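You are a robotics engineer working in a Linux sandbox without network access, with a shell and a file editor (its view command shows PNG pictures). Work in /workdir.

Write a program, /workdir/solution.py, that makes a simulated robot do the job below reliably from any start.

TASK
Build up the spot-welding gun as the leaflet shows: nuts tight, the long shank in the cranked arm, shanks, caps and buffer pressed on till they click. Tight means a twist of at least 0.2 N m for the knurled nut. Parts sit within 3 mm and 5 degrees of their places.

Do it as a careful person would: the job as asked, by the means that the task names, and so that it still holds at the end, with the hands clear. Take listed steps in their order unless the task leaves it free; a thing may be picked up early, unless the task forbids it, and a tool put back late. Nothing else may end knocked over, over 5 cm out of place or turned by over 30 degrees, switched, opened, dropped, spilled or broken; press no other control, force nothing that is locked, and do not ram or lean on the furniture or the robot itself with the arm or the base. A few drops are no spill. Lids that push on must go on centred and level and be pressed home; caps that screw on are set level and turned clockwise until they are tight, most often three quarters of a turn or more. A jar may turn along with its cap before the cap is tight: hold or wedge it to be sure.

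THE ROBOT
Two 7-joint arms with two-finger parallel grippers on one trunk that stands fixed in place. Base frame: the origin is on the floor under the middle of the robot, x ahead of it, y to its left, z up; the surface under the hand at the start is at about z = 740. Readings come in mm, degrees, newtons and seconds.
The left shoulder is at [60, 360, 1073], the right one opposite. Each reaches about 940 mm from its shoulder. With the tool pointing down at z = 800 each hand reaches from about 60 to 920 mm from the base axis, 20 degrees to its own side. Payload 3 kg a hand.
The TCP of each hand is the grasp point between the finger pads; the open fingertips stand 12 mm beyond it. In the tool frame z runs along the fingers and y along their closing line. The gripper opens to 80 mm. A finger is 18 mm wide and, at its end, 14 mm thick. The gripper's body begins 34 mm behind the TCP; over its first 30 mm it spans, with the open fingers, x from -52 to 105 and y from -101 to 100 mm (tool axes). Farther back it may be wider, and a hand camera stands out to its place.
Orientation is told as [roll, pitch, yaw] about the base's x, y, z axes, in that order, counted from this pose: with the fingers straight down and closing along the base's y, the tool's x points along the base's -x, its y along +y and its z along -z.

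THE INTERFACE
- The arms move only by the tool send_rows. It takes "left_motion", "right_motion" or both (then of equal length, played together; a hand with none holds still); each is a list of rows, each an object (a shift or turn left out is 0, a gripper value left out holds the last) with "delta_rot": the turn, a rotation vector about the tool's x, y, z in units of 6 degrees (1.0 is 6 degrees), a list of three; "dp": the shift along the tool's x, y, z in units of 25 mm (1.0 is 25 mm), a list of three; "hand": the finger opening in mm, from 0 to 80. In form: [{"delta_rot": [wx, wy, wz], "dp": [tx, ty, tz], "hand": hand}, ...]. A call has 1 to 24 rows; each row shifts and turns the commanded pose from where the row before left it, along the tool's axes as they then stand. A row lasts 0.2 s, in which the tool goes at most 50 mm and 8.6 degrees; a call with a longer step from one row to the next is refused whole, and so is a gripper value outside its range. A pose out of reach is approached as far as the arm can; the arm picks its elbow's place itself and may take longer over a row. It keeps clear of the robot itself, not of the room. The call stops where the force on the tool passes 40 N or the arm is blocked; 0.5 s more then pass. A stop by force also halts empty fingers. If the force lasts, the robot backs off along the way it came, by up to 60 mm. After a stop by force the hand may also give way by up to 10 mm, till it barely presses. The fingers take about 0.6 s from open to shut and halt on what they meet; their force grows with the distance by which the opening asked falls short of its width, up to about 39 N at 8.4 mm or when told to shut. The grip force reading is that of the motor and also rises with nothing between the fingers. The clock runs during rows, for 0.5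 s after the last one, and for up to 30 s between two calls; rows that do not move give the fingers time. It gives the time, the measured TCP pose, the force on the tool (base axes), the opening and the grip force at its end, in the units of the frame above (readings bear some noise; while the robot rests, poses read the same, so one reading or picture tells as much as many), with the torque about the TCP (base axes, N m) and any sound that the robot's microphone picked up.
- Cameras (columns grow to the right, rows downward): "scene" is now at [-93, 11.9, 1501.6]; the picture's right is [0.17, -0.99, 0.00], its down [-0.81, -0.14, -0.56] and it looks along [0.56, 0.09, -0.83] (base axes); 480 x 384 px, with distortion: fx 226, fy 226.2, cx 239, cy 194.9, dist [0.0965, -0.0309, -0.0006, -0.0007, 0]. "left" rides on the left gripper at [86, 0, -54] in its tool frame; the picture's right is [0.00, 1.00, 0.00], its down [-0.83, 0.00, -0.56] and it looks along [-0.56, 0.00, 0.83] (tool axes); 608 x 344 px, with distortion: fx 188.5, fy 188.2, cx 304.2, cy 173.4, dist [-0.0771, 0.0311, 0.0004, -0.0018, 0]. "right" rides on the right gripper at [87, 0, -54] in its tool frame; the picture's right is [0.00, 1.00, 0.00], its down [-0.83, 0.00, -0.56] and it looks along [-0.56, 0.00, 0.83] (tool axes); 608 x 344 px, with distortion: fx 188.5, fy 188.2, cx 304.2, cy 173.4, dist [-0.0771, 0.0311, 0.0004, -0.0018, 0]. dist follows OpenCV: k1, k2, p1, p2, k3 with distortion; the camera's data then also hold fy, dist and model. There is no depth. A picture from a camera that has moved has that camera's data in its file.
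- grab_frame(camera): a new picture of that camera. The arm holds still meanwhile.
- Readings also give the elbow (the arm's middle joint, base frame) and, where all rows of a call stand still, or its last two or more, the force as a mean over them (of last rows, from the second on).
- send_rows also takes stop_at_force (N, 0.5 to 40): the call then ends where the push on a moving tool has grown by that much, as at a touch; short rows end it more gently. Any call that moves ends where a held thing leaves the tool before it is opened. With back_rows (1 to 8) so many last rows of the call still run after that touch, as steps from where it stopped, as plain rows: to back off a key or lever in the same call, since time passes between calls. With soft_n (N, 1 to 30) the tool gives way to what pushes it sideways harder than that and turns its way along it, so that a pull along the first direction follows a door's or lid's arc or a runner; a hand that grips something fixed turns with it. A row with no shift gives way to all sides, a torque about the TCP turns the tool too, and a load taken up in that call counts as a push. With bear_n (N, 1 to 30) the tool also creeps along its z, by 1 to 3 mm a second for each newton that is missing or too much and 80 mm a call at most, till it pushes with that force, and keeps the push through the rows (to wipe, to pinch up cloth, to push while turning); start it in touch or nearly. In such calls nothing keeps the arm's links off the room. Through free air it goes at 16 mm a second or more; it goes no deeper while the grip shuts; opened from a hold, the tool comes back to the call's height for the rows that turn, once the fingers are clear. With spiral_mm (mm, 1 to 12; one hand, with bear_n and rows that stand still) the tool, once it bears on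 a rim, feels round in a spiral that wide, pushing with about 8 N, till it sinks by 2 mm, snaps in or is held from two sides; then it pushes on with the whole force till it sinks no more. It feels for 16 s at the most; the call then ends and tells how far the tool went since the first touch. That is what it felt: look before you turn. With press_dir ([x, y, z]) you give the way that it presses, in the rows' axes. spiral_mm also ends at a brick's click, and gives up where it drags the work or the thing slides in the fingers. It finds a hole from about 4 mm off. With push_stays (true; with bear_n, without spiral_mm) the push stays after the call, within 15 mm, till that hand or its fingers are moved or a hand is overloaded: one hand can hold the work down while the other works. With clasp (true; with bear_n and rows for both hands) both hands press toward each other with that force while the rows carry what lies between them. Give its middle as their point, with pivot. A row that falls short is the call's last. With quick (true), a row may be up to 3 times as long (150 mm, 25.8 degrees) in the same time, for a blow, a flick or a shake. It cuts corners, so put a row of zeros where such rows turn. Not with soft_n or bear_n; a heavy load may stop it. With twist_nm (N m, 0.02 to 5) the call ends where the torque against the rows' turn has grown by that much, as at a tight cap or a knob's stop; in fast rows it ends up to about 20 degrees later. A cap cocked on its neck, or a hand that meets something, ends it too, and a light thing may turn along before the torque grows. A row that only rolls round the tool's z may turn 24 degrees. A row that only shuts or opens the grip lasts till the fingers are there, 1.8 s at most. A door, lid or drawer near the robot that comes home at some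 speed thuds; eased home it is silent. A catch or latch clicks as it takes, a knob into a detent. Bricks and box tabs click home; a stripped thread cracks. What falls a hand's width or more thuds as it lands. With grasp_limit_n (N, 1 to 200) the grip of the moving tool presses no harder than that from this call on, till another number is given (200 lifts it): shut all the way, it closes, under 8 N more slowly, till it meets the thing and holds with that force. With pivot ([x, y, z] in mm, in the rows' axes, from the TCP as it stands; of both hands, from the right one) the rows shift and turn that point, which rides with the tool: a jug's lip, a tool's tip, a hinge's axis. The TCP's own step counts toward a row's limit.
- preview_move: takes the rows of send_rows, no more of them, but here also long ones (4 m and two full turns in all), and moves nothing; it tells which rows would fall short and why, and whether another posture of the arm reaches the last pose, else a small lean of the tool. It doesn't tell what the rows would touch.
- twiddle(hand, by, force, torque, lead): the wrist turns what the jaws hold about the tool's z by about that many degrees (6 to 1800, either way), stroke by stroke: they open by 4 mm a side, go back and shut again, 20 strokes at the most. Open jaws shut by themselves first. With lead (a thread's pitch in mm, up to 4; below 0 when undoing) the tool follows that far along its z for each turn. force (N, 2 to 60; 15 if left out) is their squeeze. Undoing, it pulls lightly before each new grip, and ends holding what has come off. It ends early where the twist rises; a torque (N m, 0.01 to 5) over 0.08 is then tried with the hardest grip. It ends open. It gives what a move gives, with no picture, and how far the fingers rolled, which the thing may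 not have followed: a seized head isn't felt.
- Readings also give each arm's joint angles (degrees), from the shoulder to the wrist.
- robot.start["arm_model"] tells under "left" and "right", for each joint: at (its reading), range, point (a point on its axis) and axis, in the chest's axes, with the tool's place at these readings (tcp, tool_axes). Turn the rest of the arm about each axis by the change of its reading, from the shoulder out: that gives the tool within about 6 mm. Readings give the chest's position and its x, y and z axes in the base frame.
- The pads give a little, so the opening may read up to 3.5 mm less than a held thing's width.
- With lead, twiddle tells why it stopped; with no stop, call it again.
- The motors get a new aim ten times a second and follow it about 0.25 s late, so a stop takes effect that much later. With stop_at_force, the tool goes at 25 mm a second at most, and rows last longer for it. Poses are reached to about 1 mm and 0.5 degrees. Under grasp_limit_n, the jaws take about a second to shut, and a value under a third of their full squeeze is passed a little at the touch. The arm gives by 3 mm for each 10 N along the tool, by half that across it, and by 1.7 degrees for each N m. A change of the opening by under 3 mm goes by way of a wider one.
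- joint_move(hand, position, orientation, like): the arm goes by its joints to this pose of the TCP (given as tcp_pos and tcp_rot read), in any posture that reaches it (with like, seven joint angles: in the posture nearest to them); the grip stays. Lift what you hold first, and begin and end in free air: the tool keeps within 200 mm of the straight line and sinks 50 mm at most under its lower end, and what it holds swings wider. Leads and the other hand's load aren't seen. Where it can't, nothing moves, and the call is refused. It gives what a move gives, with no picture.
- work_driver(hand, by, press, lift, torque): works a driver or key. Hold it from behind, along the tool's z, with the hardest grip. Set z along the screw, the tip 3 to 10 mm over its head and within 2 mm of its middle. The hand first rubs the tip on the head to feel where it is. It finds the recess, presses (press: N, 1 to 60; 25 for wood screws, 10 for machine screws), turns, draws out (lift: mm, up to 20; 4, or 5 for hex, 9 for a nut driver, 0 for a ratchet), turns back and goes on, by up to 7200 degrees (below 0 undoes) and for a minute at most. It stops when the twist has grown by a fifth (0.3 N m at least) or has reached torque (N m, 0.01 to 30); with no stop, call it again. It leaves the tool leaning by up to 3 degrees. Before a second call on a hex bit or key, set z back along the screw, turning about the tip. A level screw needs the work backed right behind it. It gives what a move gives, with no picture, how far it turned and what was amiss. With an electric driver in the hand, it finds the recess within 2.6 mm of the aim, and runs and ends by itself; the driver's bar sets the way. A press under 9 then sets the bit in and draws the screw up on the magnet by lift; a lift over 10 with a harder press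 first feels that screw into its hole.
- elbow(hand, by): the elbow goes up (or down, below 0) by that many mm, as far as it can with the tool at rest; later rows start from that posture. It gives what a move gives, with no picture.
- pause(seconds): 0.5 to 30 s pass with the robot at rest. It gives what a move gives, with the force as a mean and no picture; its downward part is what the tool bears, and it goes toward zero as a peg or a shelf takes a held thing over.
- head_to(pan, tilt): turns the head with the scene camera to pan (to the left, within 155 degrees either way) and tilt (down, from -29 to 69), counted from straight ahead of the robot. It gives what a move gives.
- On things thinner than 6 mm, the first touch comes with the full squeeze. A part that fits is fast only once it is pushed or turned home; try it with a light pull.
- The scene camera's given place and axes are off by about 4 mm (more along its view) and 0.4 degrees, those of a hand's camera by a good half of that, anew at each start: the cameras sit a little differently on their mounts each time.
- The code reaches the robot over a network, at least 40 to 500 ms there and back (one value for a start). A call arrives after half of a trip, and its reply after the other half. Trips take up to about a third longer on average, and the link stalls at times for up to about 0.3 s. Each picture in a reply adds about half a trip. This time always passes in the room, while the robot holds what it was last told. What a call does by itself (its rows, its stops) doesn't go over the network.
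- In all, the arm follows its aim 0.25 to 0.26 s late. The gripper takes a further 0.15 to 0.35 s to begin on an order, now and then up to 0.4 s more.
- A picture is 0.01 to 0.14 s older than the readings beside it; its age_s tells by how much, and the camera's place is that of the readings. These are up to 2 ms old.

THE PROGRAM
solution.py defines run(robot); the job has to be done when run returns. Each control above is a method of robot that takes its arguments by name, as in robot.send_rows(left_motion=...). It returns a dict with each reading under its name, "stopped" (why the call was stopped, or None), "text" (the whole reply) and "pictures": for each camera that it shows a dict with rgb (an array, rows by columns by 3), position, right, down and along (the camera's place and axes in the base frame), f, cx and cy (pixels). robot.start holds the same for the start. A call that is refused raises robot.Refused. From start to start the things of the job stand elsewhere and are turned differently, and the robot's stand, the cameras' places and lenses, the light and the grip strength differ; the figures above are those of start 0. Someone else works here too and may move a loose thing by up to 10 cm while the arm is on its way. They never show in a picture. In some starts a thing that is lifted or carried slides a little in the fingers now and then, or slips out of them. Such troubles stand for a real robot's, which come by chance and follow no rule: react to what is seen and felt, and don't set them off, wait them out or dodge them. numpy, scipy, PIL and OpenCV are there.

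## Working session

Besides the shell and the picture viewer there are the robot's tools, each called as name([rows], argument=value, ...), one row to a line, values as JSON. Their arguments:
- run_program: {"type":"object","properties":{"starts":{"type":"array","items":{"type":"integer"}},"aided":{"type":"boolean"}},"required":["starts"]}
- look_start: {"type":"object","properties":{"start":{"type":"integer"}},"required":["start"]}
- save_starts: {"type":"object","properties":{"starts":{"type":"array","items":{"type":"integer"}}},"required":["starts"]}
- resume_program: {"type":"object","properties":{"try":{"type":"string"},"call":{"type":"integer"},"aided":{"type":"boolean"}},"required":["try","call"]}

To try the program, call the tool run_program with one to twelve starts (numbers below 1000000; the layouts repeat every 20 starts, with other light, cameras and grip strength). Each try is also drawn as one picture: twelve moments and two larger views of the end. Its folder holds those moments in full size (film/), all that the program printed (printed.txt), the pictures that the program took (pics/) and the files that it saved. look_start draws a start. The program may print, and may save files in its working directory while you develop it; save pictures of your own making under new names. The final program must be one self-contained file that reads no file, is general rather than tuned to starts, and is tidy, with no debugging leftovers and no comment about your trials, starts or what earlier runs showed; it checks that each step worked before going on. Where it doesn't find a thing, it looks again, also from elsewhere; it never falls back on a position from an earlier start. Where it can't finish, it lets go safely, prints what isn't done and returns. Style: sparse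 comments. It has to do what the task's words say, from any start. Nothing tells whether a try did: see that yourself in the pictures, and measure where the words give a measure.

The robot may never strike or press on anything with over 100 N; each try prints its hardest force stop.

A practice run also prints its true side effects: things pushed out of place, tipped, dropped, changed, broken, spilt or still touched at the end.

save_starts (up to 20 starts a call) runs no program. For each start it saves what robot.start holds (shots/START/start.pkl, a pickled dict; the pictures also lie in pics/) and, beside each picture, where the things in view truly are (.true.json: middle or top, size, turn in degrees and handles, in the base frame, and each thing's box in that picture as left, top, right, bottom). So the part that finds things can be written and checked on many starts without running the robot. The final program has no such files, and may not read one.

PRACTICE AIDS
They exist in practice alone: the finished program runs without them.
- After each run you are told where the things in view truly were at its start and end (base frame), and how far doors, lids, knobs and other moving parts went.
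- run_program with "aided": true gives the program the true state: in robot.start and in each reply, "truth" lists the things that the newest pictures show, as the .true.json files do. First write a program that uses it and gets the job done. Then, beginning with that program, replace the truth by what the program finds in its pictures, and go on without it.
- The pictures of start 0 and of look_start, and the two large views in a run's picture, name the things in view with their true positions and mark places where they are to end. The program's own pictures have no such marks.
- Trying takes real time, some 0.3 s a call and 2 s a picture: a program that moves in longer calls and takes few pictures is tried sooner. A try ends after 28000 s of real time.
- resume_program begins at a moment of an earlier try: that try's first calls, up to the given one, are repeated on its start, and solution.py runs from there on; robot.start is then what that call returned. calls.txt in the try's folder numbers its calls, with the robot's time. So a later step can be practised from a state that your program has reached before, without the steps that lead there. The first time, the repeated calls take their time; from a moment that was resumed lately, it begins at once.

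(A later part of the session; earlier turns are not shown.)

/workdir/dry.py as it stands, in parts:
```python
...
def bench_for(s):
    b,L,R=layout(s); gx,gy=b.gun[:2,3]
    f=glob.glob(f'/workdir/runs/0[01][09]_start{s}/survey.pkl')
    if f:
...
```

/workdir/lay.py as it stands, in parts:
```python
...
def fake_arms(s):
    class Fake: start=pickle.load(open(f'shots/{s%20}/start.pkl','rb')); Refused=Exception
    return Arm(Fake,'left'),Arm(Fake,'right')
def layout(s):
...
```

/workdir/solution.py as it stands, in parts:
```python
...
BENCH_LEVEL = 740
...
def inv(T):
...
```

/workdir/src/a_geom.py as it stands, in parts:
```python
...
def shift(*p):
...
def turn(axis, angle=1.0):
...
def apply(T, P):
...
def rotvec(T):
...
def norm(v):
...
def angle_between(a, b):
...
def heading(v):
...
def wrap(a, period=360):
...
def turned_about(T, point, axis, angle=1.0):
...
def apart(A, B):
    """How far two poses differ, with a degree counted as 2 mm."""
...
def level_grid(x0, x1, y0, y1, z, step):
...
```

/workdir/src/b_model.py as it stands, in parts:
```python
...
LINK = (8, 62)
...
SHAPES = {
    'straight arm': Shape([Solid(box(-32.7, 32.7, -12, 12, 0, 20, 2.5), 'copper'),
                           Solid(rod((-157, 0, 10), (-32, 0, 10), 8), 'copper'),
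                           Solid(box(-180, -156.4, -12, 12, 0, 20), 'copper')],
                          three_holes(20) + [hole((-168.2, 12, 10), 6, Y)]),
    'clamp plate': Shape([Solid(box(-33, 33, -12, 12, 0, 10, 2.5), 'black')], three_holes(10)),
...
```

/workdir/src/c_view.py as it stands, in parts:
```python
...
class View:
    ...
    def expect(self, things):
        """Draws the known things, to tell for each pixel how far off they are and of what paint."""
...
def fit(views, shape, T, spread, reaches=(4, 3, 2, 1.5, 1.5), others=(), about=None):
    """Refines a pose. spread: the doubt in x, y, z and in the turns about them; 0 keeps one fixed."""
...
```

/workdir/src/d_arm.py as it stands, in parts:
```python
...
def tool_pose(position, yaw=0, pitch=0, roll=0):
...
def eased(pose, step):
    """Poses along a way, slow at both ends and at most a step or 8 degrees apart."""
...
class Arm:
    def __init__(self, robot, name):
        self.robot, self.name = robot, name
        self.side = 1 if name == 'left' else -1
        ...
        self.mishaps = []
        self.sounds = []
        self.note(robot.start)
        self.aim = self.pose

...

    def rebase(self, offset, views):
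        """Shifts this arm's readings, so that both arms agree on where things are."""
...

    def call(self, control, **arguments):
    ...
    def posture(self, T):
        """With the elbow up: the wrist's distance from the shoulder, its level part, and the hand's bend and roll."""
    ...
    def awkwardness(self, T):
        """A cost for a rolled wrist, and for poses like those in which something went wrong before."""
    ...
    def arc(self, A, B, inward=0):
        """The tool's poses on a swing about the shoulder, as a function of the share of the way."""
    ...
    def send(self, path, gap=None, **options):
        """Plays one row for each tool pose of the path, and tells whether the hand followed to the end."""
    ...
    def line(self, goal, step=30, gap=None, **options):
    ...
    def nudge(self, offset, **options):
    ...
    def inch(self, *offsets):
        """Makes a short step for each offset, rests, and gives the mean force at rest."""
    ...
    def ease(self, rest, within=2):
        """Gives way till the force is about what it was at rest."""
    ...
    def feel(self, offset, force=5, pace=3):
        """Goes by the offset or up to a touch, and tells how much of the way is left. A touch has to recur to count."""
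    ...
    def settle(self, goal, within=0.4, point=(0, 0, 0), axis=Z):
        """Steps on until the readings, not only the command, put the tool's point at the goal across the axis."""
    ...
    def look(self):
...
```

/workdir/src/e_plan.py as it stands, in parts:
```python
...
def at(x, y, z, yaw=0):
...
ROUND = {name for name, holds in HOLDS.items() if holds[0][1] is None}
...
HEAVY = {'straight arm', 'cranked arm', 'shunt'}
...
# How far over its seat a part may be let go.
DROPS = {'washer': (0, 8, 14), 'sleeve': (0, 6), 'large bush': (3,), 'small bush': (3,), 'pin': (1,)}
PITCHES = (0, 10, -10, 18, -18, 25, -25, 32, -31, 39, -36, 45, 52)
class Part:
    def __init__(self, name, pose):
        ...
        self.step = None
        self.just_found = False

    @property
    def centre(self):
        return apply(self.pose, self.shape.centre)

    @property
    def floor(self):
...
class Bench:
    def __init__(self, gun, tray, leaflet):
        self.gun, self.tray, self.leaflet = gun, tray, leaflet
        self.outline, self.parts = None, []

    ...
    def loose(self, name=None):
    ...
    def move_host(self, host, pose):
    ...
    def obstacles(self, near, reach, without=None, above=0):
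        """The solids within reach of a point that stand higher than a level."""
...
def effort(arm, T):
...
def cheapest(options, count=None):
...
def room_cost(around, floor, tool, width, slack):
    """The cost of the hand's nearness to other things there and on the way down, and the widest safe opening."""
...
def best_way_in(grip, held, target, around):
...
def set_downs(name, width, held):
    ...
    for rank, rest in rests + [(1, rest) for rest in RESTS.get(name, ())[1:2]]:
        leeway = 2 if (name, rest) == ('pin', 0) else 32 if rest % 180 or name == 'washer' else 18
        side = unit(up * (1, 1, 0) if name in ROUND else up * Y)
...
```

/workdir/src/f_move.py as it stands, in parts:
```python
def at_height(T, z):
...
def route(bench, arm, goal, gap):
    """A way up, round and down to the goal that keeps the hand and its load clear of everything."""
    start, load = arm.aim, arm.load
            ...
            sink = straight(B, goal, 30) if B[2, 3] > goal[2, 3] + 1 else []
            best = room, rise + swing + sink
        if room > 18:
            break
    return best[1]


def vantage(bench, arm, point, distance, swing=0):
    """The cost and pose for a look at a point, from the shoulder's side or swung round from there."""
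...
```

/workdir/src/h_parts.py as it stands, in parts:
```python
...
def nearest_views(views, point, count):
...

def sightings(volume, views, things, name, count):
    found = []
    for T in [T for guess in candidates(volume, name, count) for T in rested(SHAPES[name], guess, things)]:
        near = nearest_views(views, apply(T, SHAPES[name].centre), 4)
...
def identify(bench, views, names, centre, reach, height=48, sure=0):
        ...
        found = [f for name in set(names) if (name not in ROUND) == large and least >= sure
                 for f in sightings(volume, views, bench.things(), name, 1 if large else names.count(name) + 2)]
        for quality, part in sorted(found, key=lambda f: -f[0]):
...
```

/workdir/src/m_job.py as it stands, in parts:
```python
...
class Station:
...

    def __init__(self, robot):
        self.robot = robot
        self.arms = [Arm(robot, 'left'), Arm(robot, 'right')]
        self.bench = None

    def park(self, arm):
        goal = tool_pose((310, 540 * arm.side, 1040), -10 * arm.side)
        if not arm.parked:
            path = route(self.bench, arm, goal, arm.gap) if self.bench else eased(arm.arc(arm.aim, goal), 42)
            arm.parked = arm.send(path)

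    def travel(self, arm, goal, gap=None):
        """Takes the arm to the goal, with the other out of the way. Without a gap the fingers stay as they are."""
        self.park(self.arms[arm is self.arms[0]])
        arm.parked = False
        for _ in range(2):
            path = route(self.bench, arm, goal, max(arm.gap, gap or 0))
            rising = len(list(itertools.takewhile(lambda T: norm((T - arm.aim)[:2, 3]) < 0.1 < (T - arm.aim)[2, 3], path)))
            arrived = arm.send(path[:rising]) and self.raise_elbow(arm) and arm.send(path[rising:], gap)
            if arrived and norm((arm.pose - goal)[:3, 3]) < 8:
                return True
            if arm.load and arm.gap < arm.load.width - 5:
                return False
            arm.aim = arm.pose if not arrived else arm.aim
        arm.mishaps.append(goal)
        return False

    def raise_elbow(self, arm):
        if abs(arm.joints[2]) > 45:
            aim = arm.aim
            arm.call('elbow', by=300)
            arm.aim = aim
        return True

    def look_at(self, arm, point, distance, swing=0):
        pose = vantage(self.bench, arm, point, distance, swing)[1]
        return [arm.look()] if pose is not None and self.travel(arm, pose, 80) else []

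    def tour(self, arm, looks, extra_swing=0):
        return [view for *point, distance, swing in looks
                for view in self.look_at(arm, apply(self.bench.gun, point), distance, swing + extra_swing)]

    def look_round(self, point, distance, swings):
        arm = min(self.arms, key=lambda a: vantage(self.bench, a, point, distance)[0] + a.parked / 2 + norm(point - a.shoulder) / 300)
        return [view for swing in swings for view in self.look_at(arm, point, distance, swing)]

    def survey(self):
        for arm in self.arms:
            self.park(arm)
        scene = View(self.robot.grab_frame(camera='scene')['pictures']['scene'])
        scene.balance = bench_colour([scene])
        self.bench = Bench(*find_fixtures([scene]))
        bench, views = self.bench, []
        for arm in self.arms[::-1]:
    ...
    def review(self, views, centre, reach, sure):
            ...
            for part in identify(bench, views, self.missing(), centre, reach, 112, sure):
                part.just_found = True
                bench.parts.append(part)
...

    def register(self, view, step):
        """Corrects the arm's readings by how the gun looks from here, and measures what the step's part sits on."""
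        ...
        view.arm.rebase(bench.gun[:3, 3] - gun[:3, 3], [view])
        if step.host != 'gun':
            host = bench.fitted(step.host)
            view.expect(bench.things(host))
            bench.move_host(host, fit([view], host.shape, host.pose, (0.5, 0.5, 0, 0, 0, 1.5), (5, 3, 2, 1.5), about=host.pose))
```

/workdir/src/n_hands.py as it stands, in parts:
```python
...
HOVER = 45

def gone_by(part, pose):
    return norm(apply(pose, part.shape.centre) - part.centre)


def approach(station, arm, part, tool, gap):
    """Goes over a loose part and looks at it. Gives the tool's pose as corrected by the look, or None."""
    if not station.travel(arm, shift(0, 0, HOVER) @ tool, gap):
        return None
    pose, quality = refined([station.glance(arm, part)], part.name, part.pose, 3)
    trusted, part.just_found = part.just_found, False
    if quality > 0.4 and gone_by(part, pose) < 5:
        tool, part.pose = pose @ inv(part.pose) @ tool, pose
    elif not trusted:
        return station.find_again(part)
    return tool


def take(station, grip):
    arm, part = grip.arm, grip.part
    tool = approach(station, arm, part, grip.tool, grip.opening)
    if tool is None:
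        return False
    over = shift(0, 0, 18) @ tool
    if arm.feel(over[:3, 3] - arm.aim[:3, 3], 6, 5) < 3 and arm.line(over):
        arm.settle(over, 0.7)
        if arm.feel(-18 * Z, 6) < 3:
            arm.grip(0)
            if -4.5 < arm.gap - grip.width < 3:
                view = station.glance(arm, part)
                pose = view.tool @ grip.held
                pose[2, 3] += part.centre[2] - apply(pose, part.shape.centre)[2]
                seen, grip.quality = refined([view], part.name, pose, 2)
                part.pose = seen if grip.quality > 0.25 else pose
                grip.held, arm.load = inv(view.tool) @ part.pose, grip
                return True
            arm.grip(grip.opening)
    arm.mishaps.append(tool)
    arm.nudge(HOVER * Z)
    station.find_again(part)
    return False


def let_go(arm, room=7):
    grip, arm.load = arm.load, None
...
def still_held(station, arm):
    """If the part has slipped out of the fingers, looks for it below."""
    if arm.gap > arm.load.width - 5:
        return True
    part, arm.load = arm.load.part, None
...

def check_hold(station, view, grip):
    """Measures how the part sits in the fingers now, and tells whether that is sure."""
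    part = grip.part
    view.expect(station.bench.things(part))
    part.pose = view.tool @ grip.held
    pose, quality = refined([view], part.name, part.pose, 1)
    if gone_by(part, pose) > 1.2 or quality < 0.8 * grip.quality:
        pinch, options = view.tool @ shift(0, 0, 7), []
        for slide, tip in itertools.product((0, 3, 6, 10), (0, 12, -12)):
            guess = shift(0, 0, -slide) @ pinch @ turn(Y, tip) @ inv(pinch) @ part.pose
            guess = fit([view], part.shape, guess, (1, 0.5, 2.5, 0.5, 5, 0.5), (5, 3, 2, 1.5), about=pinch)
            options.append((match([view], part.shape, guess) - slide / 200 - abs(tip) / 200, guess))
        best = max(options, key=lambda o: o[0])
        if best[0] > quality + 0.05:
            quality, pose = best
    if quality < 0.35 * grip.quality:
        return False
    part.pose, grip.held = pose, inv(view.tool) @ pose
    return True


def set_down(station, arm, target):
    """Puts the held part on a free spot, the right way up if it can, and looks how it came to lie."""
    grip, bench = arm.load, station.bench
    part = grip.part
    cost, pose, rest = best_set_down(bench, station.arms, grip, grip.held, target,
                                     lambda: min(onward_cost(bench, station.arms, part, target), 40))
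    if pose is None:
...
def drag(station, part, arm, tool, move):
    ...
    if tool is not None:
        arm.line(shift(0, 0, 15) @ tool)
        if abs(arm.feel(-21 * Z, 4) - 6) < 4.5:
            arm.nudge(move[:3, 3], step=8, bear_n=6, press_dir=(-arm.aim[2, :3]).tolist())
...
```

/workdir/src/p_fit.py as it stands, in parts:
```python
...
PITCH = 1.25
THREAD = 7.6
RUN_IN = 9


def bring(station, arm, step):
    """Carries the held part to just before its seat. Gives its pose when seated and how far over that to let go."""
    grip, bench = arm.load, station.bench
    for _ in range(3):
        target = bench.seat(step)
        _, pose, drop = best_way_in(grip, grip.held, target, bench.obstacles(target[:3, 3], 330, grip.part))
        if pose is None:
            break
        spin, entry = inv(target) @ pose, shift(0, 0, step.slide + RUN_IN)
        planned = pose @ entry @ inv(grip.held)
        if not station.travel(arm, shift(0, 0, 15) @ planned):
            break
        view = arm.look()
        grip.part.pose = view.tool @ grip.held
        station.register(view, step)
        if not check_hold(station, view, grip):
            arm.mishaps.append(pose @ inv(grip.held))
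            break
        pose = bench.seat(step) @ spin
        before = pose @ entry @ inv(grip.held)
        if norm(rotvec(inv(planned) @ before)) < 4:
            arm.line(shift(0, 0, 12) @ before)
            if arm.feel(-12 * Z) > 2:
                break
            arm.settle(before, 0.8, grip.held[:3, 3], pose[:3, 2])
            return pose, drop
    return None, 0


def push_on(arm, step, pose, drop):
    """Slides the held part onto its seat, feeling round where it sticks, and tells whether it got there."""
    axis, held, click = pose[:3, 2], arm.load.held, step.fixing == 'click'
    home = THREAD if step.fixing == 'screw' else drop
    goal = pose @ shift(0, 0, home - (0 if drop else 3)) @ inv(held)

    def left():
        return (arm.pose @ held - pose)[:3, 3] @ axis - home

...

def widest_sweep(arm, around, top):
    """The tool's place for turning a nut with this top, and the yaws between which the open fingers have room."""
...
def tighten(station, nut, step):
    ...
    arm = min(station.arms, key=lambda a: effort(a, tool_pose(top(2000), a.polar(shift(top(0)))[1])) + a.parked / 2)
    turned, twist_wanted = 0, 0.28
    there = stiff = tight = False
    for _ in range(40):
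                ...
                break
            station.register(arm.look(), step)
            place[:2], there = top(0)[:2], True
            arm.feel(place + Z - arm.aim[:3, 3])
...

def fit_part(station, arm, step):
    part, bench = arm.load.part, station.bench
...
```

```bash
cd /workdir && cat > /tmp/e2.py <<'EOF'
import sys; sys.path.insert(0,'/workdir')
from sub import *
E='src/e_plan.py'
sub(E,"32 if rest % 180 or name == 'washer' else 18","18 if name in ROUND - {'washer'} and not rest % 180 else 32")
sub(E,", 'small bush': (3,), 'pin': (1,)}",", 'small bush': (3,)}")
sub(E,"        self.just_found = False\n","        self.just_found = self.strayed = False\n")
A='src/d_arm.py'
sub(A,"def __init__(self, robot, name):\n        self.robot, self.name = robot, name","def __init__(self, robot, name, sounds):\n        self.robot, self.name, self.sounds = robot, name, sounds")
sub(A,"        self.sounds = []\n","")
sub('lay.py',"Arm(Fake,'left'),Arm(Fake,'right')","Arm(Fake,'left',[]),Arm(Fake,'right',[])")
F='src/f_move.py'
sub(F,'"""A way up, round and down to the goal that keeps the hand and its load clear of everything."""','"""A way up, and a way round and down to the goal, that keep the hand and its load clear of everything."""')
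sub(F,"best = room, rise + swing + sink","best = room, rise, swing + sink")
sub(F,"    return best[1]\n\n\ndef vantage","    return best[1:]\n\n\ndef vantage")

H='src/h_parts.py'
sub(H,'''def sightings(volume, views, things, name, count):
    found = []
''','''def height_seen(views, shape, seat, top):
    """How well the pictures show the part on the axis of its seat, at most so far up, and its pose there."""
    options = []
    for height in np.arange(0, top + 4, 4):
        pose = fit(views, shape, seat @ shift(0, 0, height), (0.3, 0.3, 2, 0, 0, 0), (3, 2, 1.5), about=seat)
        options.append((match(views, shape, pose) + 0.05 * (height == 0), pose))
    return max(options, key=lambda o: o[0])


def sightings(volume, views, bench, name, count):
    found, things, step = [], bench.things(), bench.step
    if step and step.name == name:
        near = nearest_views(views, apply(bench.seat(step), SHAPES[name].centre), 4)
        quality, pose = height_seen(near, SHAPES[name], bench.seat(step), step.gates[0])
        found.append((quality + 0.05, Part(name, pose)))
''')
sub(H,"sightings(volume, views, bench.things(), name,","sightings(volume, views, bench, name,")
sub(E,"self.outline, self.parts = None, []","self.outline, self.parts, self.step = None, [], None")

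M='src/m_job.py'
between(M,"    def __init__(self, robot):","    def look_at(",'''    def __init__(self, robot):
        self.robot, self.sounds = robot, []
        self.arms = [Arm(robot, name, self.sounds) for name in ('left', 'right')]
        self.bench = None

    def park(self, arm):
        goal = tool_pose((310, 540 * arm.side, 1040), -10 * arm.side)
        if not arm.parked:
            arm.parked = self.go(arm, goal) if self.bench else arm.send(eased(arm.arc(arm.aim, goal), 42))

    def travel(self, arm, goal, gap=None):
        """Takes the arm to the goal, with the other out of the way. Without a gap the fingers stay as they are."""
        self.park(self.arms[arm is self.arms[0]])
        arm.parked = False
        return self.go(arm, goal, gap)

    def go(self, arm, goal, gap=None):
        for failed in (False, True):
            rise, onward = route(self.bench, arm, goal, max(arm.gap, gap or 0))
            if not arm.send(rise):
                break
            if failed or abs(arm.joints[2]) > 70 or abs(arm.joints[4]) > 100:
                self.unwind(arm)
                onward = sum(route(self.bench, arm, goal, max(arm.gap, gap or 0)), [])
            if not arm.lost_load and arm.send(onward, gap):
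                return apart(arm.aim, goal) < 3 or arm.line(goal)
            if arm.lost_load:
                return False
        arm.mishaps.append(goal)
        return False

    def unwind(self, arm):
        """Takes the arm high up and, by its joints, into its usual posture."""
        arm.line(at_height(arm.aim, 1120))
        if arm.pose[2, 3] > 1060 and not arm.lost_load:
            with contextlib.suppress(self.robot.Refused):
                arm.call('joint_move', position=[340, 540 * arm.side, 1120], orientation=[0, 0, -10 * arm.side],
                         like=[-33 * arm.side, -35, 0, 145, 0, 70, -43 * arm.side])

''')
between(M,"    def look_round(","    def survey(",'''    def look_round(self, point, distance, swings):
        def cost(arm):
            return vantage(self.bench, arm, point, distance)[0] + arm.parked / 2 + norm(point - arm.shoulder) / 300

        for arm in sorted(self.arms, key=cost):
            views = [view for swing in swings for view in self.look_at(arm, point, distance, swing)]
            if views:
                break
        return views

''')
sub(M,"part.just_found = True","part.just_found = part.strayed = True")
between(M,"    def register(",None,'''    def register(self, view, name):
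        """Measures how the fitted part of that name, which may turn a little on its studs, lies now."""
        if name != 'gun':
            host = self.bench.fitted(name)
            view.expect(self.bench.things(host))
            self.bench.move_host(host, fit([view], host.shape, host.pose, (0.5, 0.5, 0, 0, 0, 2), (7, 5, 3, 2, 1.5), about=host.pose))
''')
sub(A,"    def rebase(self",'''    @property
    def lost_load(self):
        return self.load is not None and self.gap < self.load.width - 5

    def rebase(self''')

N='src/n_hands.py'
between(N,"def gone_by(","def let_go(",'''def gone_by(part, pose):
    return norm(apply(pose, part.shape.points) - apply(part.pose, part.shape.points)).max()


def approach(station, arm, part, tool, gap):
    """Goes over a loose part and looks at it. Gives the tool's pose as corrected by the look, or None."""
    if not station.travel(arm, shift(0, 0, HOVER) @ tool, gap):
        arm.mishaps.append(tool)
        return None
    pose, quality = refined([station.glance(arm, part)], part.name, part.pose, 3)
    trusted, part.just_found = part.just_found, False
    if quality > 0.4 and gone_by(part, pose) < 6:
        pose = between(part.pose, pose, 0.35 if gone_by(part, pose) < 2.2 else 1)
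        tool, part.pose = pose @ inv(part.pose) @ tool, pose
    elif not trusted:
        return station.find_again(part)
    return tool


def come_down(arm, tool, height=18):
    """Lowers the hand to the pose, true to the readings over the last stretch, and tells whether nothing was in the way."""
    over = shift(0, 0, height) @ tool
    if arm.feel(over[:3, 3] - arm.aim[:3, 3], 6, 5) > 3:
        return False
    arm.settle(over, 0.7)
    return arm.feel(tool[:3, 3] - arm.pose[:3, 3], 5) < 3


def take(station, grip):
    arm, part = grip.arm, grip.part
    tool = approach(station, arm, part, grip.tool, grip.opening)
    if tool is None:
        return False
    if come_down(arm, tool):
        arm.grip(0)
        if -4.5 < arm.gap - grip.width < 3.5:
            view = station.glance(arm, part)
            off = inv(view.tool) @ tool
            pose = view.tool @ shift(off[0, 3], 0, off[2, 3]) @ turn(Y, rotvec(off)[1]) @ grip.held
            spread = (0.3, 1, 1.5, 0, 0, 0) if part.name in ROUND else (1.5, 1.5, 0.3, 0, 0, 3)
            seen = fit([view], part.shape, pose, spread, (4, 2.5, 1.5, 1.5), about=pose @ shift(part.shape.centre))
            grip.quality = match([view], part.shape, seen)
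            part.pose = seen if grip.quality > 0.25 else pose
            grip.held, arm.load = inv(view.tool) @ part.pose, grip
            return True
        arm.grip(grip.opening)
    arm.mishaps.append(tool)
    arm.nudge(HOVER * Z)
    station.find_again(part)
    return False


''')
sub(N,"    if arm.gap > arm.load.width - 5:\n        return True","    if not arm.lost_load:\n        return True")
between(N,"def check_hold(","def set_down(",'''def check_hold(station, view, grip):
    """Measures how the part sits in the fingers now, and tells whether that is sure."""
    part = grip.part
    view.expect(station.bench.things(part))
    part.pose = view.tool @ grip.held
    pinch = at(*apply(view.tool, (0, 0, 7)), heading(view.tool[:3, 1]) - 90)
    wobble = 0 if part.name in ROUND else 5 if part.name == 'shunt' else 1.5

    def tried(slide, tip):
        return shift(0, 0, -slide) @ pinch @ turn(Y, tip) @ inv(pinch) @ part.pose

    def fitted(slide, tip):
        pose = fit([view], part.shape, tried(slide, tip), (0.5, 0.5, 2.5, wobble, 4, wobble), (5, 3, 2, 1.5), about=pinch)
        return match([view], part.shape, pose) - slide / 300 - min(abs(tip), 20) / 400, pose

    quality, pose = fitted(0, 0)
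    if quality < 0.8 * grip.quality:
        guesses = sorted(itertools.product((0, 3, 6, 10), range(-56, 57, 4)), key=lambda g: -paint_score([view], part.shape, tried(*g)))
        quality, pose = max([(quality, pose)] + [fitted(*g) for g in guesses[:8] + [(3, 0), (6, 0)]], key=lambda o: o[0])
    if quality < 0.45 * grip.quality:
        return False
    if part.name not in ROUND or gone_by(part, pose) > 1.5:
        part.pose, grip.held = pose, inv(view.tool) @ pose
    return True


''')
sub(N,'''        arm.line(shift(0, 0, 15) @ tool)
        if abs(arm.feel(-21 * Z, 4) - 6) < 4.5:''','''        if come_down(arm, shift(0, 0, 8) @ tool, 10) and abs(arm.feel(-14 * Z, 4) - 6) < 4.5:''')

P='src/p_fit.py'
between(P,"RUN_IN = 9","def widest_sweep(",'''RUN_IN = 9
CLICK_FORCE = 13


def bring(station, arm, step):
    """Carries the held part to just before its seat. Gives its pose when seated and how far over that to let go."""
    grip, bench = arm.load, station.bench
    for _ in range(3):
        target = bench.seat(step)
        _, pose, drop = best_way_in(grip, grip.held, target, bench.obstacles(target[:3, 3], 330, grip.part))
        if pose is None:
            break
        spin, entry = inv(target) @ pose, shift(0, 0, step.gates[0] + RUN_IN)
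        planned = pose @ entry @ inv(grip.held)
        aside = 14 * planned[:3, 0] * (1, 1, 0) * (step.fixing == 'screw')
        if not station.travel(arm, shift(aside + 15 * Z) @ planned):
            break
        view = arm.look()
        grip.part.pose = view.tool @ grip.held
        station.register(view, step.host)
        if not check_hold(station, view, grip):
            arm.mishaps.append(pose @ inv(grip.held))
            break
        pose = bench.seat(step) @ spin
        before = pose @ entry @ inv(grip.held)
        if norm(rotvec(inv(planned) @ before)) < 4:
            arm.line(shift(aside + 12 * Z) @ before)
            if arm.feel(-12 * Z) > 2 or aside.any() and arm.feel(-aside, pace=5) > 2:
                break
            arm.settle(before, 0.7, grip.held[:3, 3], pose[:3, 2])
            return pose, drop
    return None, 0


def next_spot(centre, misses):
    """The likeliest place of a hole that was expected at the centre."""
    spots = centre + level_grid(-3.5, 3.5, -3.5, 3.5, 0, 0.5)[..., :2].reshape(-1, 2)
    odds = np.exp(-0.5 * (norm(spots - centre) / 1.6) ** 2)
    for miss in misses:
        odds *= 1 - 0.9 * np.exp(-(norm(spots - miss) / 1.1) ** 4)
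    return spots[odds.argmax()]


def push_on(arm, step, pose, drop, firmness):
    """Slides the held part onto its seat in short steps. It gives way sideways, and tries other spots where it sticks."""
    axes, held = pose[:3, :3], arm.load.held
    home = THREAD if step.fixing == 'screw' else drop
    # A long part tips in the fingers when it is forced.
    gentle = firmness * np.clip(170 / SHAPES[step.name].radius, 1.7, 5)
    gates, misses, pressed = [home, *step.gates], [], 0
    centre = spot = np.zeros(2)
    rest = arm.inch()
    for _ in range(160):
        place, force = (inv(pose) @ arm.pose @ held)[:3, 3], (arm.force - rest) @ axes
        height, push = place[2], force[2]
        ahead = min([max(height - gate - 3, 0) for gate in gates if height > gate - 3] + [6])
        pressed = pressed + push / (10 if ahead else gentle) if push > (10 if ahead else gentle) else 0
        if arm.lost_load or height < (home + 0.7 if drop else home - 6) or len(misses) > 11:
            break
        if misses and height < gates[-1] - 4:
            centre, misses = spot, []
        if height < step.gates[-1] - 3 or 'snap' in arm.sounds:
            home_soon = arm.sounds[-1:] == ['snap'] if step.fixing == 'click' else height < home + 2.5
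            if push > (3.5 if home_soon else 11):
                break
        elif pressed > 2:
            misses.append(place[:2])
            gates.append(height)
            spot = next_spot(centre, misses)
            arm.inch(axes @ (0, 0, 2.5 + push / 3.3), axes @ (*np.clip(spot - place[:2], -1.8, 1.8), 0))
            continue
        if norm(force[:2]) > 1.6:
            spot = place[:2] + 0.18 * force[:2]
        arm.inch(axes @ (*np.clip(0.55 * (spot - place[:2]), -1.5, 1.5), -(0.9 if push > gentle else max(ahead, 1.3))))
    if arm.lost_load or not home - 6 < height < home + 4.5:
        return False
    arm.ease(rest, 2 if step.fixing == 'click' else 4)
    return True


def lies_flat(station, arm, pose):
    """Looks, before a long part is let go, whether it has tipped on its way down."""
    part = arm.load.part
    if part.name not in HEAVY or not check_hold(station, arm.look(), arm.load):
        return True
    return (inv(pose) @ part.pose)[2, 3] < 4 and angle_between(part.pose[:3, 2], Z) < 5


def best_hand(station, tools, width, slack, without=None):
    """The arm, pose and opening that suit best of the given (cost, pose) pairs."""
    around = station.bench.obstacles(tools[0][1][:3, 3], 300, without)
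    options = []
    for cost, tool in tools:
        room, opening = room_cost(around, BENCH_LEVEL, tool, width, slack)
        options += [(cost + room + effort(arm, tool) + arm.awkwardness(tool) + arm.parked, arm, tool, opening) for arm in station.arms]
    return (cheapest(options) + [(np.inf, None, None, None)])[0][1:]


def press_home(station, part, step):
    """Presses a part along its axis with a shut fingertip till it has to have clicked. Gives the arm that did it."""
    seat = station.bench.seat(step)
    axis, face = seat[:3, 2], apply(seat, (0, 0, part.shape.points[:, 2].max()))
    part.pose, tools = seat @ shift(0, 0, 2), []
    for yaw, lead in itertools.product(range(0, 360, 30 if axis[2] > 0.5 else 180), (8, 6.5, 5, 4, 3.2)):
        tool = tool_pose(face + lead * axis, heading(axis) + yaw)
        flank = axis @ tool[:3, 0]
        tools.append((0, tool @ shift(9 * flank, -7, 6 * abs(flank) - 12)))
    arm, tool, _ = best_hand(station, tools, 0, (0,))
    if arm is None or not station.travel(arm, shift(0, 0, 30) @ tool, 0):
        return None
    push = 0
    if come_down(arm, tool):
        rest = arm.inch()
        for _ in range(30):
            push = (arm.inch(-(0.8 if push > 1.5 else 1.4) * axis) - rest) @ axis
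            if push > CLICK_FORCE or (tool - arm.pose)[:3, 3] @ axis > 15:
                break
        arm.ease(rest)
        arm.inch(1.5 * axis)
    arm.nudge(30 * Z)
    return arm if push > CLICK_FORCE else None


def click_home(station, arm, part, step):
    """A cap may seem to click when its shank does, so it is always pressed."""
    for _ in range(3):
        if arm and step.name != 'cap' and station.sounds[-1:] == ['snap']:
            break
        arm = press_home(station, part, step)
        if station.sounds[-1:] != ['pop']:
            break
    return arm


def swing_crank(station):
    """Brings the link hole over the cylinder's eye, by shutting the fingers on the arm's end where that belongs."""
    bench = station.bench
    crank, eye = bench.fitted('cranked arm'), apply(bench.gun, (*LINK, 0))
    for attempt in range(4):
        for view in station.look_round(apply(crank.pose, (-70, 35, 20)), 170, (40 * attempt,)):
            station.register(view, crank.name)
        pivot = crank.pose[:3, 3]
        angle = wrap(heading(eye - pivot) - heading(apply(crank.pose, (*LINK, 0)) - pivot))
        if abs(angle) < 0.9:
            return
        goal = turned_about(crank.pose, pivot, Z, np.clip(angle, -6, 6))
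        tools = [(0, tool_pose(apply(goal, (-174.2, 36, 18)), heading(goal[:3, 0]) + yaw)) for yaw in (0, 180)]
        arm, tool, opening = best_hand(station, tools, 24, (12 + 6.2 * min(abs(angle), 6),))
        if arm and station.travel(arm, shift(0, 0, 30) @ tool, opening):
            if come_down(arm, tool):
                arm.send([arm.aim] * 4, 21)
                arm.grip(34)
                bench.move_host(crank, goal)
            arm.nudge(30 * Z)


def inspect(station, views, part, step, seat):
    """Checks that the part is on its seat; if not, it counts as loose again."""
    quality, pose = height_seen(views, part.shape, seat, step.gates[0])
    if gone_by(part, pose) > 2.5 or quality < 0.35:
        more = station.look_round(apply(seat, part.shape.centre), 130, (60, -60))
        views += [view.expect(station.bench.things(part)) for view in more]
        quality, pose = height_seen(views, part.shape, seat, step.gates[0])
    if quality < 0.25:
        station.find_again(part)
    elif gone_by(part, pose) < 2.8:
        return True
    part.pose = pose
    return False


''')
sub(P,"    turned, twist_wanted = 0, 0.28\n","    turned, twist_wanted = 360 / PITCH * np.clip(THREAD - (nut.pose - bench.seat(step))[2, 3], 0, THREAD), 0.28\n")
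sub(P,'''            station.register(arm.look(), step)
            place[:2], there = top(0)[:2], True''','''            if step.host != 'gun':
                station.register(arm.look(), step.host)
            place[:2], there = top(0)[:2], True''')
between(P,"def fit_part(",None,'''def make_fast(station, arm, part, step):
    """Tightens or presses a part that is on its seat, and checks it."""
    seat = station.bench.seat(step)
    if step.fixing:
        arm = tighten(station, part, step) if step.fixing == 'screw' else click_home(station, arm, part, step)
        if arm is None:
            station.find_again(part)
            return False
    part.pose = seat
    if not inspect(station, [station.glance(arm, part)] if arm else [], part, step, seat):
        return False
    part.step = step
    return True


def fit_part(station, arm, step):
    grip = arm.load
    for firmness in (1, 2):
        pose, drop = bring(station, arm, step)
        if pose is None:
            break
        station.sounds.clear()
        if not push_on(arm, step, pose, drop, firmness) or not lies_flat(station, arm, pose):
            arm.mishaps.append(pose @ inv(grip.held))
            if arm.lost_load:
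                break
            way_out = max(step.gates[0] + RUN_IN - (inv(pose) @ arm.pose @ grip.held)[2, 3], 1)
            if arm.feel(way_out * pose[:3, 2], 14) < RUN_IN:
                continue
        let_go(arm)
        return make_fast(station, arm, grip.part, step)
    if still_held(station, arm):
        set_down(station, arm, station.bench.seat(step))
    return False


def on_seat(part, step, seat):
    """Whether a loose part has come to lie on its seat, or so near that it only has to be made fast."""
    *aside, height = apply(inv(seat), part.centre) - part.shape.centre
    slack = {None: 2.8, 'screw': THREAD + 3, 'click': step.gates[0] - 2}[step.fixing]
    facing = (inv(seat) @ part.pose).diagonal()
    return np.hypot(*aside) < 3 and -3 < height < slack and facing[2] > 0.99 and (part.name in ROUND or abs(facing[0]) > 0.997)


def build(station, step):
    bench = station.bench
    bench.step = step
    for attempt in range(12):
        if step.name in ('small bush', 'pin'):
            swing_crank(station)
        if not bench.loose(step.name):
            station.search(step.name, bench.tray[:3, 3])
        target, parts = bench.seat(step), bench.loose(step.name)
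        if not parts:
            raise Unfinished(f'the {step.name} is nowhere to be seen')
        there = [part for part in parts if on_seat(part, step, target)]
        if there and attempt % 4 < 3:
            if make_fast(station, None, there[0], step):
                return
            continue
        cost, action = choose(bench, station.arms, [part for part in parts if part.strayed], target)
        if cost == np.inf:
            cost, action = choose(bench, station.arms, [part for part in parts if not part.strayed], target)
        if cost == np.inf:
            raise Unfinished(f'the hands cannot get at the {step.name}')
        if action[0] == 'drag':
            drag(station, *action[1:])
        elif take(station, action[1]):
            if action[0] == 'relay':
                set_down(station, action[1].arm, target)
            elif fit_part(station, action[1].arm, step):
                return
    raise Unfinished(f'the {step.name} would not go on')


def run(robot):
    station, to_do = Station(robot), list(STEPS)
    try:
        station.survey()
        while to_do:
            build(station, to_do[0])
            to_do.pop(0)
    except (Unfinished, robot.Refused) as trouble:
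        print(f'Stopped: {trouble}. Not fitted: {", ".join(step.name for step in to_do)}.')
    for arm in station.arms:
        if arm.load:
            arm.feel((BENCH_LEVEL - arm.pose[2, 3]) * Z, 3)
            let_go(arm)
        station.park(arm)
''')
EOF
python /tmp/e2.py && (OMP_NUM_THREADS=1 timeout 560 python dry.py 0 1 2 3 4 5 6 7 8 9 > /tmp/d1.txt 2>&1 & OMP_NUM_THREADS=1 timeout 560 python dry.py 10 11 12 13 14 15 16 17 18 19 > /tmp/d2.txt 2>&1; wait; cat /tmp/d1.txt /tmp/d2.txt)
```

```text
0 27s 10 side plate drag 8.3 r [-60, 0] 6s
1 18s 15 nut 7.5 R31/0
2 25s **7 large bush FAIL** | 10 side plate drag 7.6 r [-60, 0] 6s
3 98s 6 cranked arm 7.8 L9/0 | 7 large bush relay 36.4 R-36/0 t96 11s | 7 large bush relay 27.3 L0/0 t73 18s | 7 large bush relay 15.2 R17/10 t17 13s
4 30s 1 clamp plate drag 10.2 l [52, 30] 6s | 6 cranked arm 10.2 L24/0
5 41s 6 cranked arm 8.0 L9/0 | 7 large bush relay 9.1 L31/0 t5 8s
6 47s 3 buffer relay 27.5 R17/6 t90 10s | 3 buffer 7.5 L-25/0 | 10 side plate drag 7.5 r [-52, 30] 8s | 15 nut 7.3 R45/0
7 35s 4 washer relay 8.7 R-10/0 t0 | **5 sleeve FAIL** | **8 small bush FAIL** | 9 pin 9.3 L-25/0 | 13 shunt drag 11.8 l [-78, -45] 5s | **15 nut FAIL**
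8 63s 3 buffer relay 7.7 R-25/0 t1 7s | 7 large bush drag 18.2 r [92, -77] 13s | 7 large bush relay 7.9 L-17/0 t5 7s | 10 side plate drag 7.5 r [-60, 0] 6s
9 30s 10 side plate drag 8.2 r [-78, 45] 8s | 16 short shank 6.8 L0/11
10 48s 7 large bush relay 5.7 R0/0 t0 7s | 10 side plate drag 7.9 r [-60, 0] 8s | 13 shunt drag 7.2 l [-26, 15] | 15 nut 7.2 L17/0
11 23s 6 cranked arm drag 10.9 l [60, 104]
12 28s 0 straight arm drag 7.0 l [-52, -30] 5s
13 40s **1 clamp plate FAIL** | 10 side plate drag 7.6 r [-60, 0] 12s | 19 cap 8.1 L-25/0
14 28s 10 side plate 7.2 L31/0
15 22s 6 cranked arm 9.5 R-10/0
16 38s 10 side plate drag 7.0 l [-52, 30] 9s | 13 shunt drag 7.0 l [26, 15] 6s
17 23s 
18 87s 3 buffer drag 20.3 r [5, 150] 7s | 3 buffer relay 9.2 R-24/0 t18 7s | 10 side plate drag 7.1 l [-52, 30] 10s | **15 nut FAIL**
19 31s 10 side plate drag 7.4 r [-60, 0] 8s | 16 short shank drag 17.1 r [-59, 8]
```

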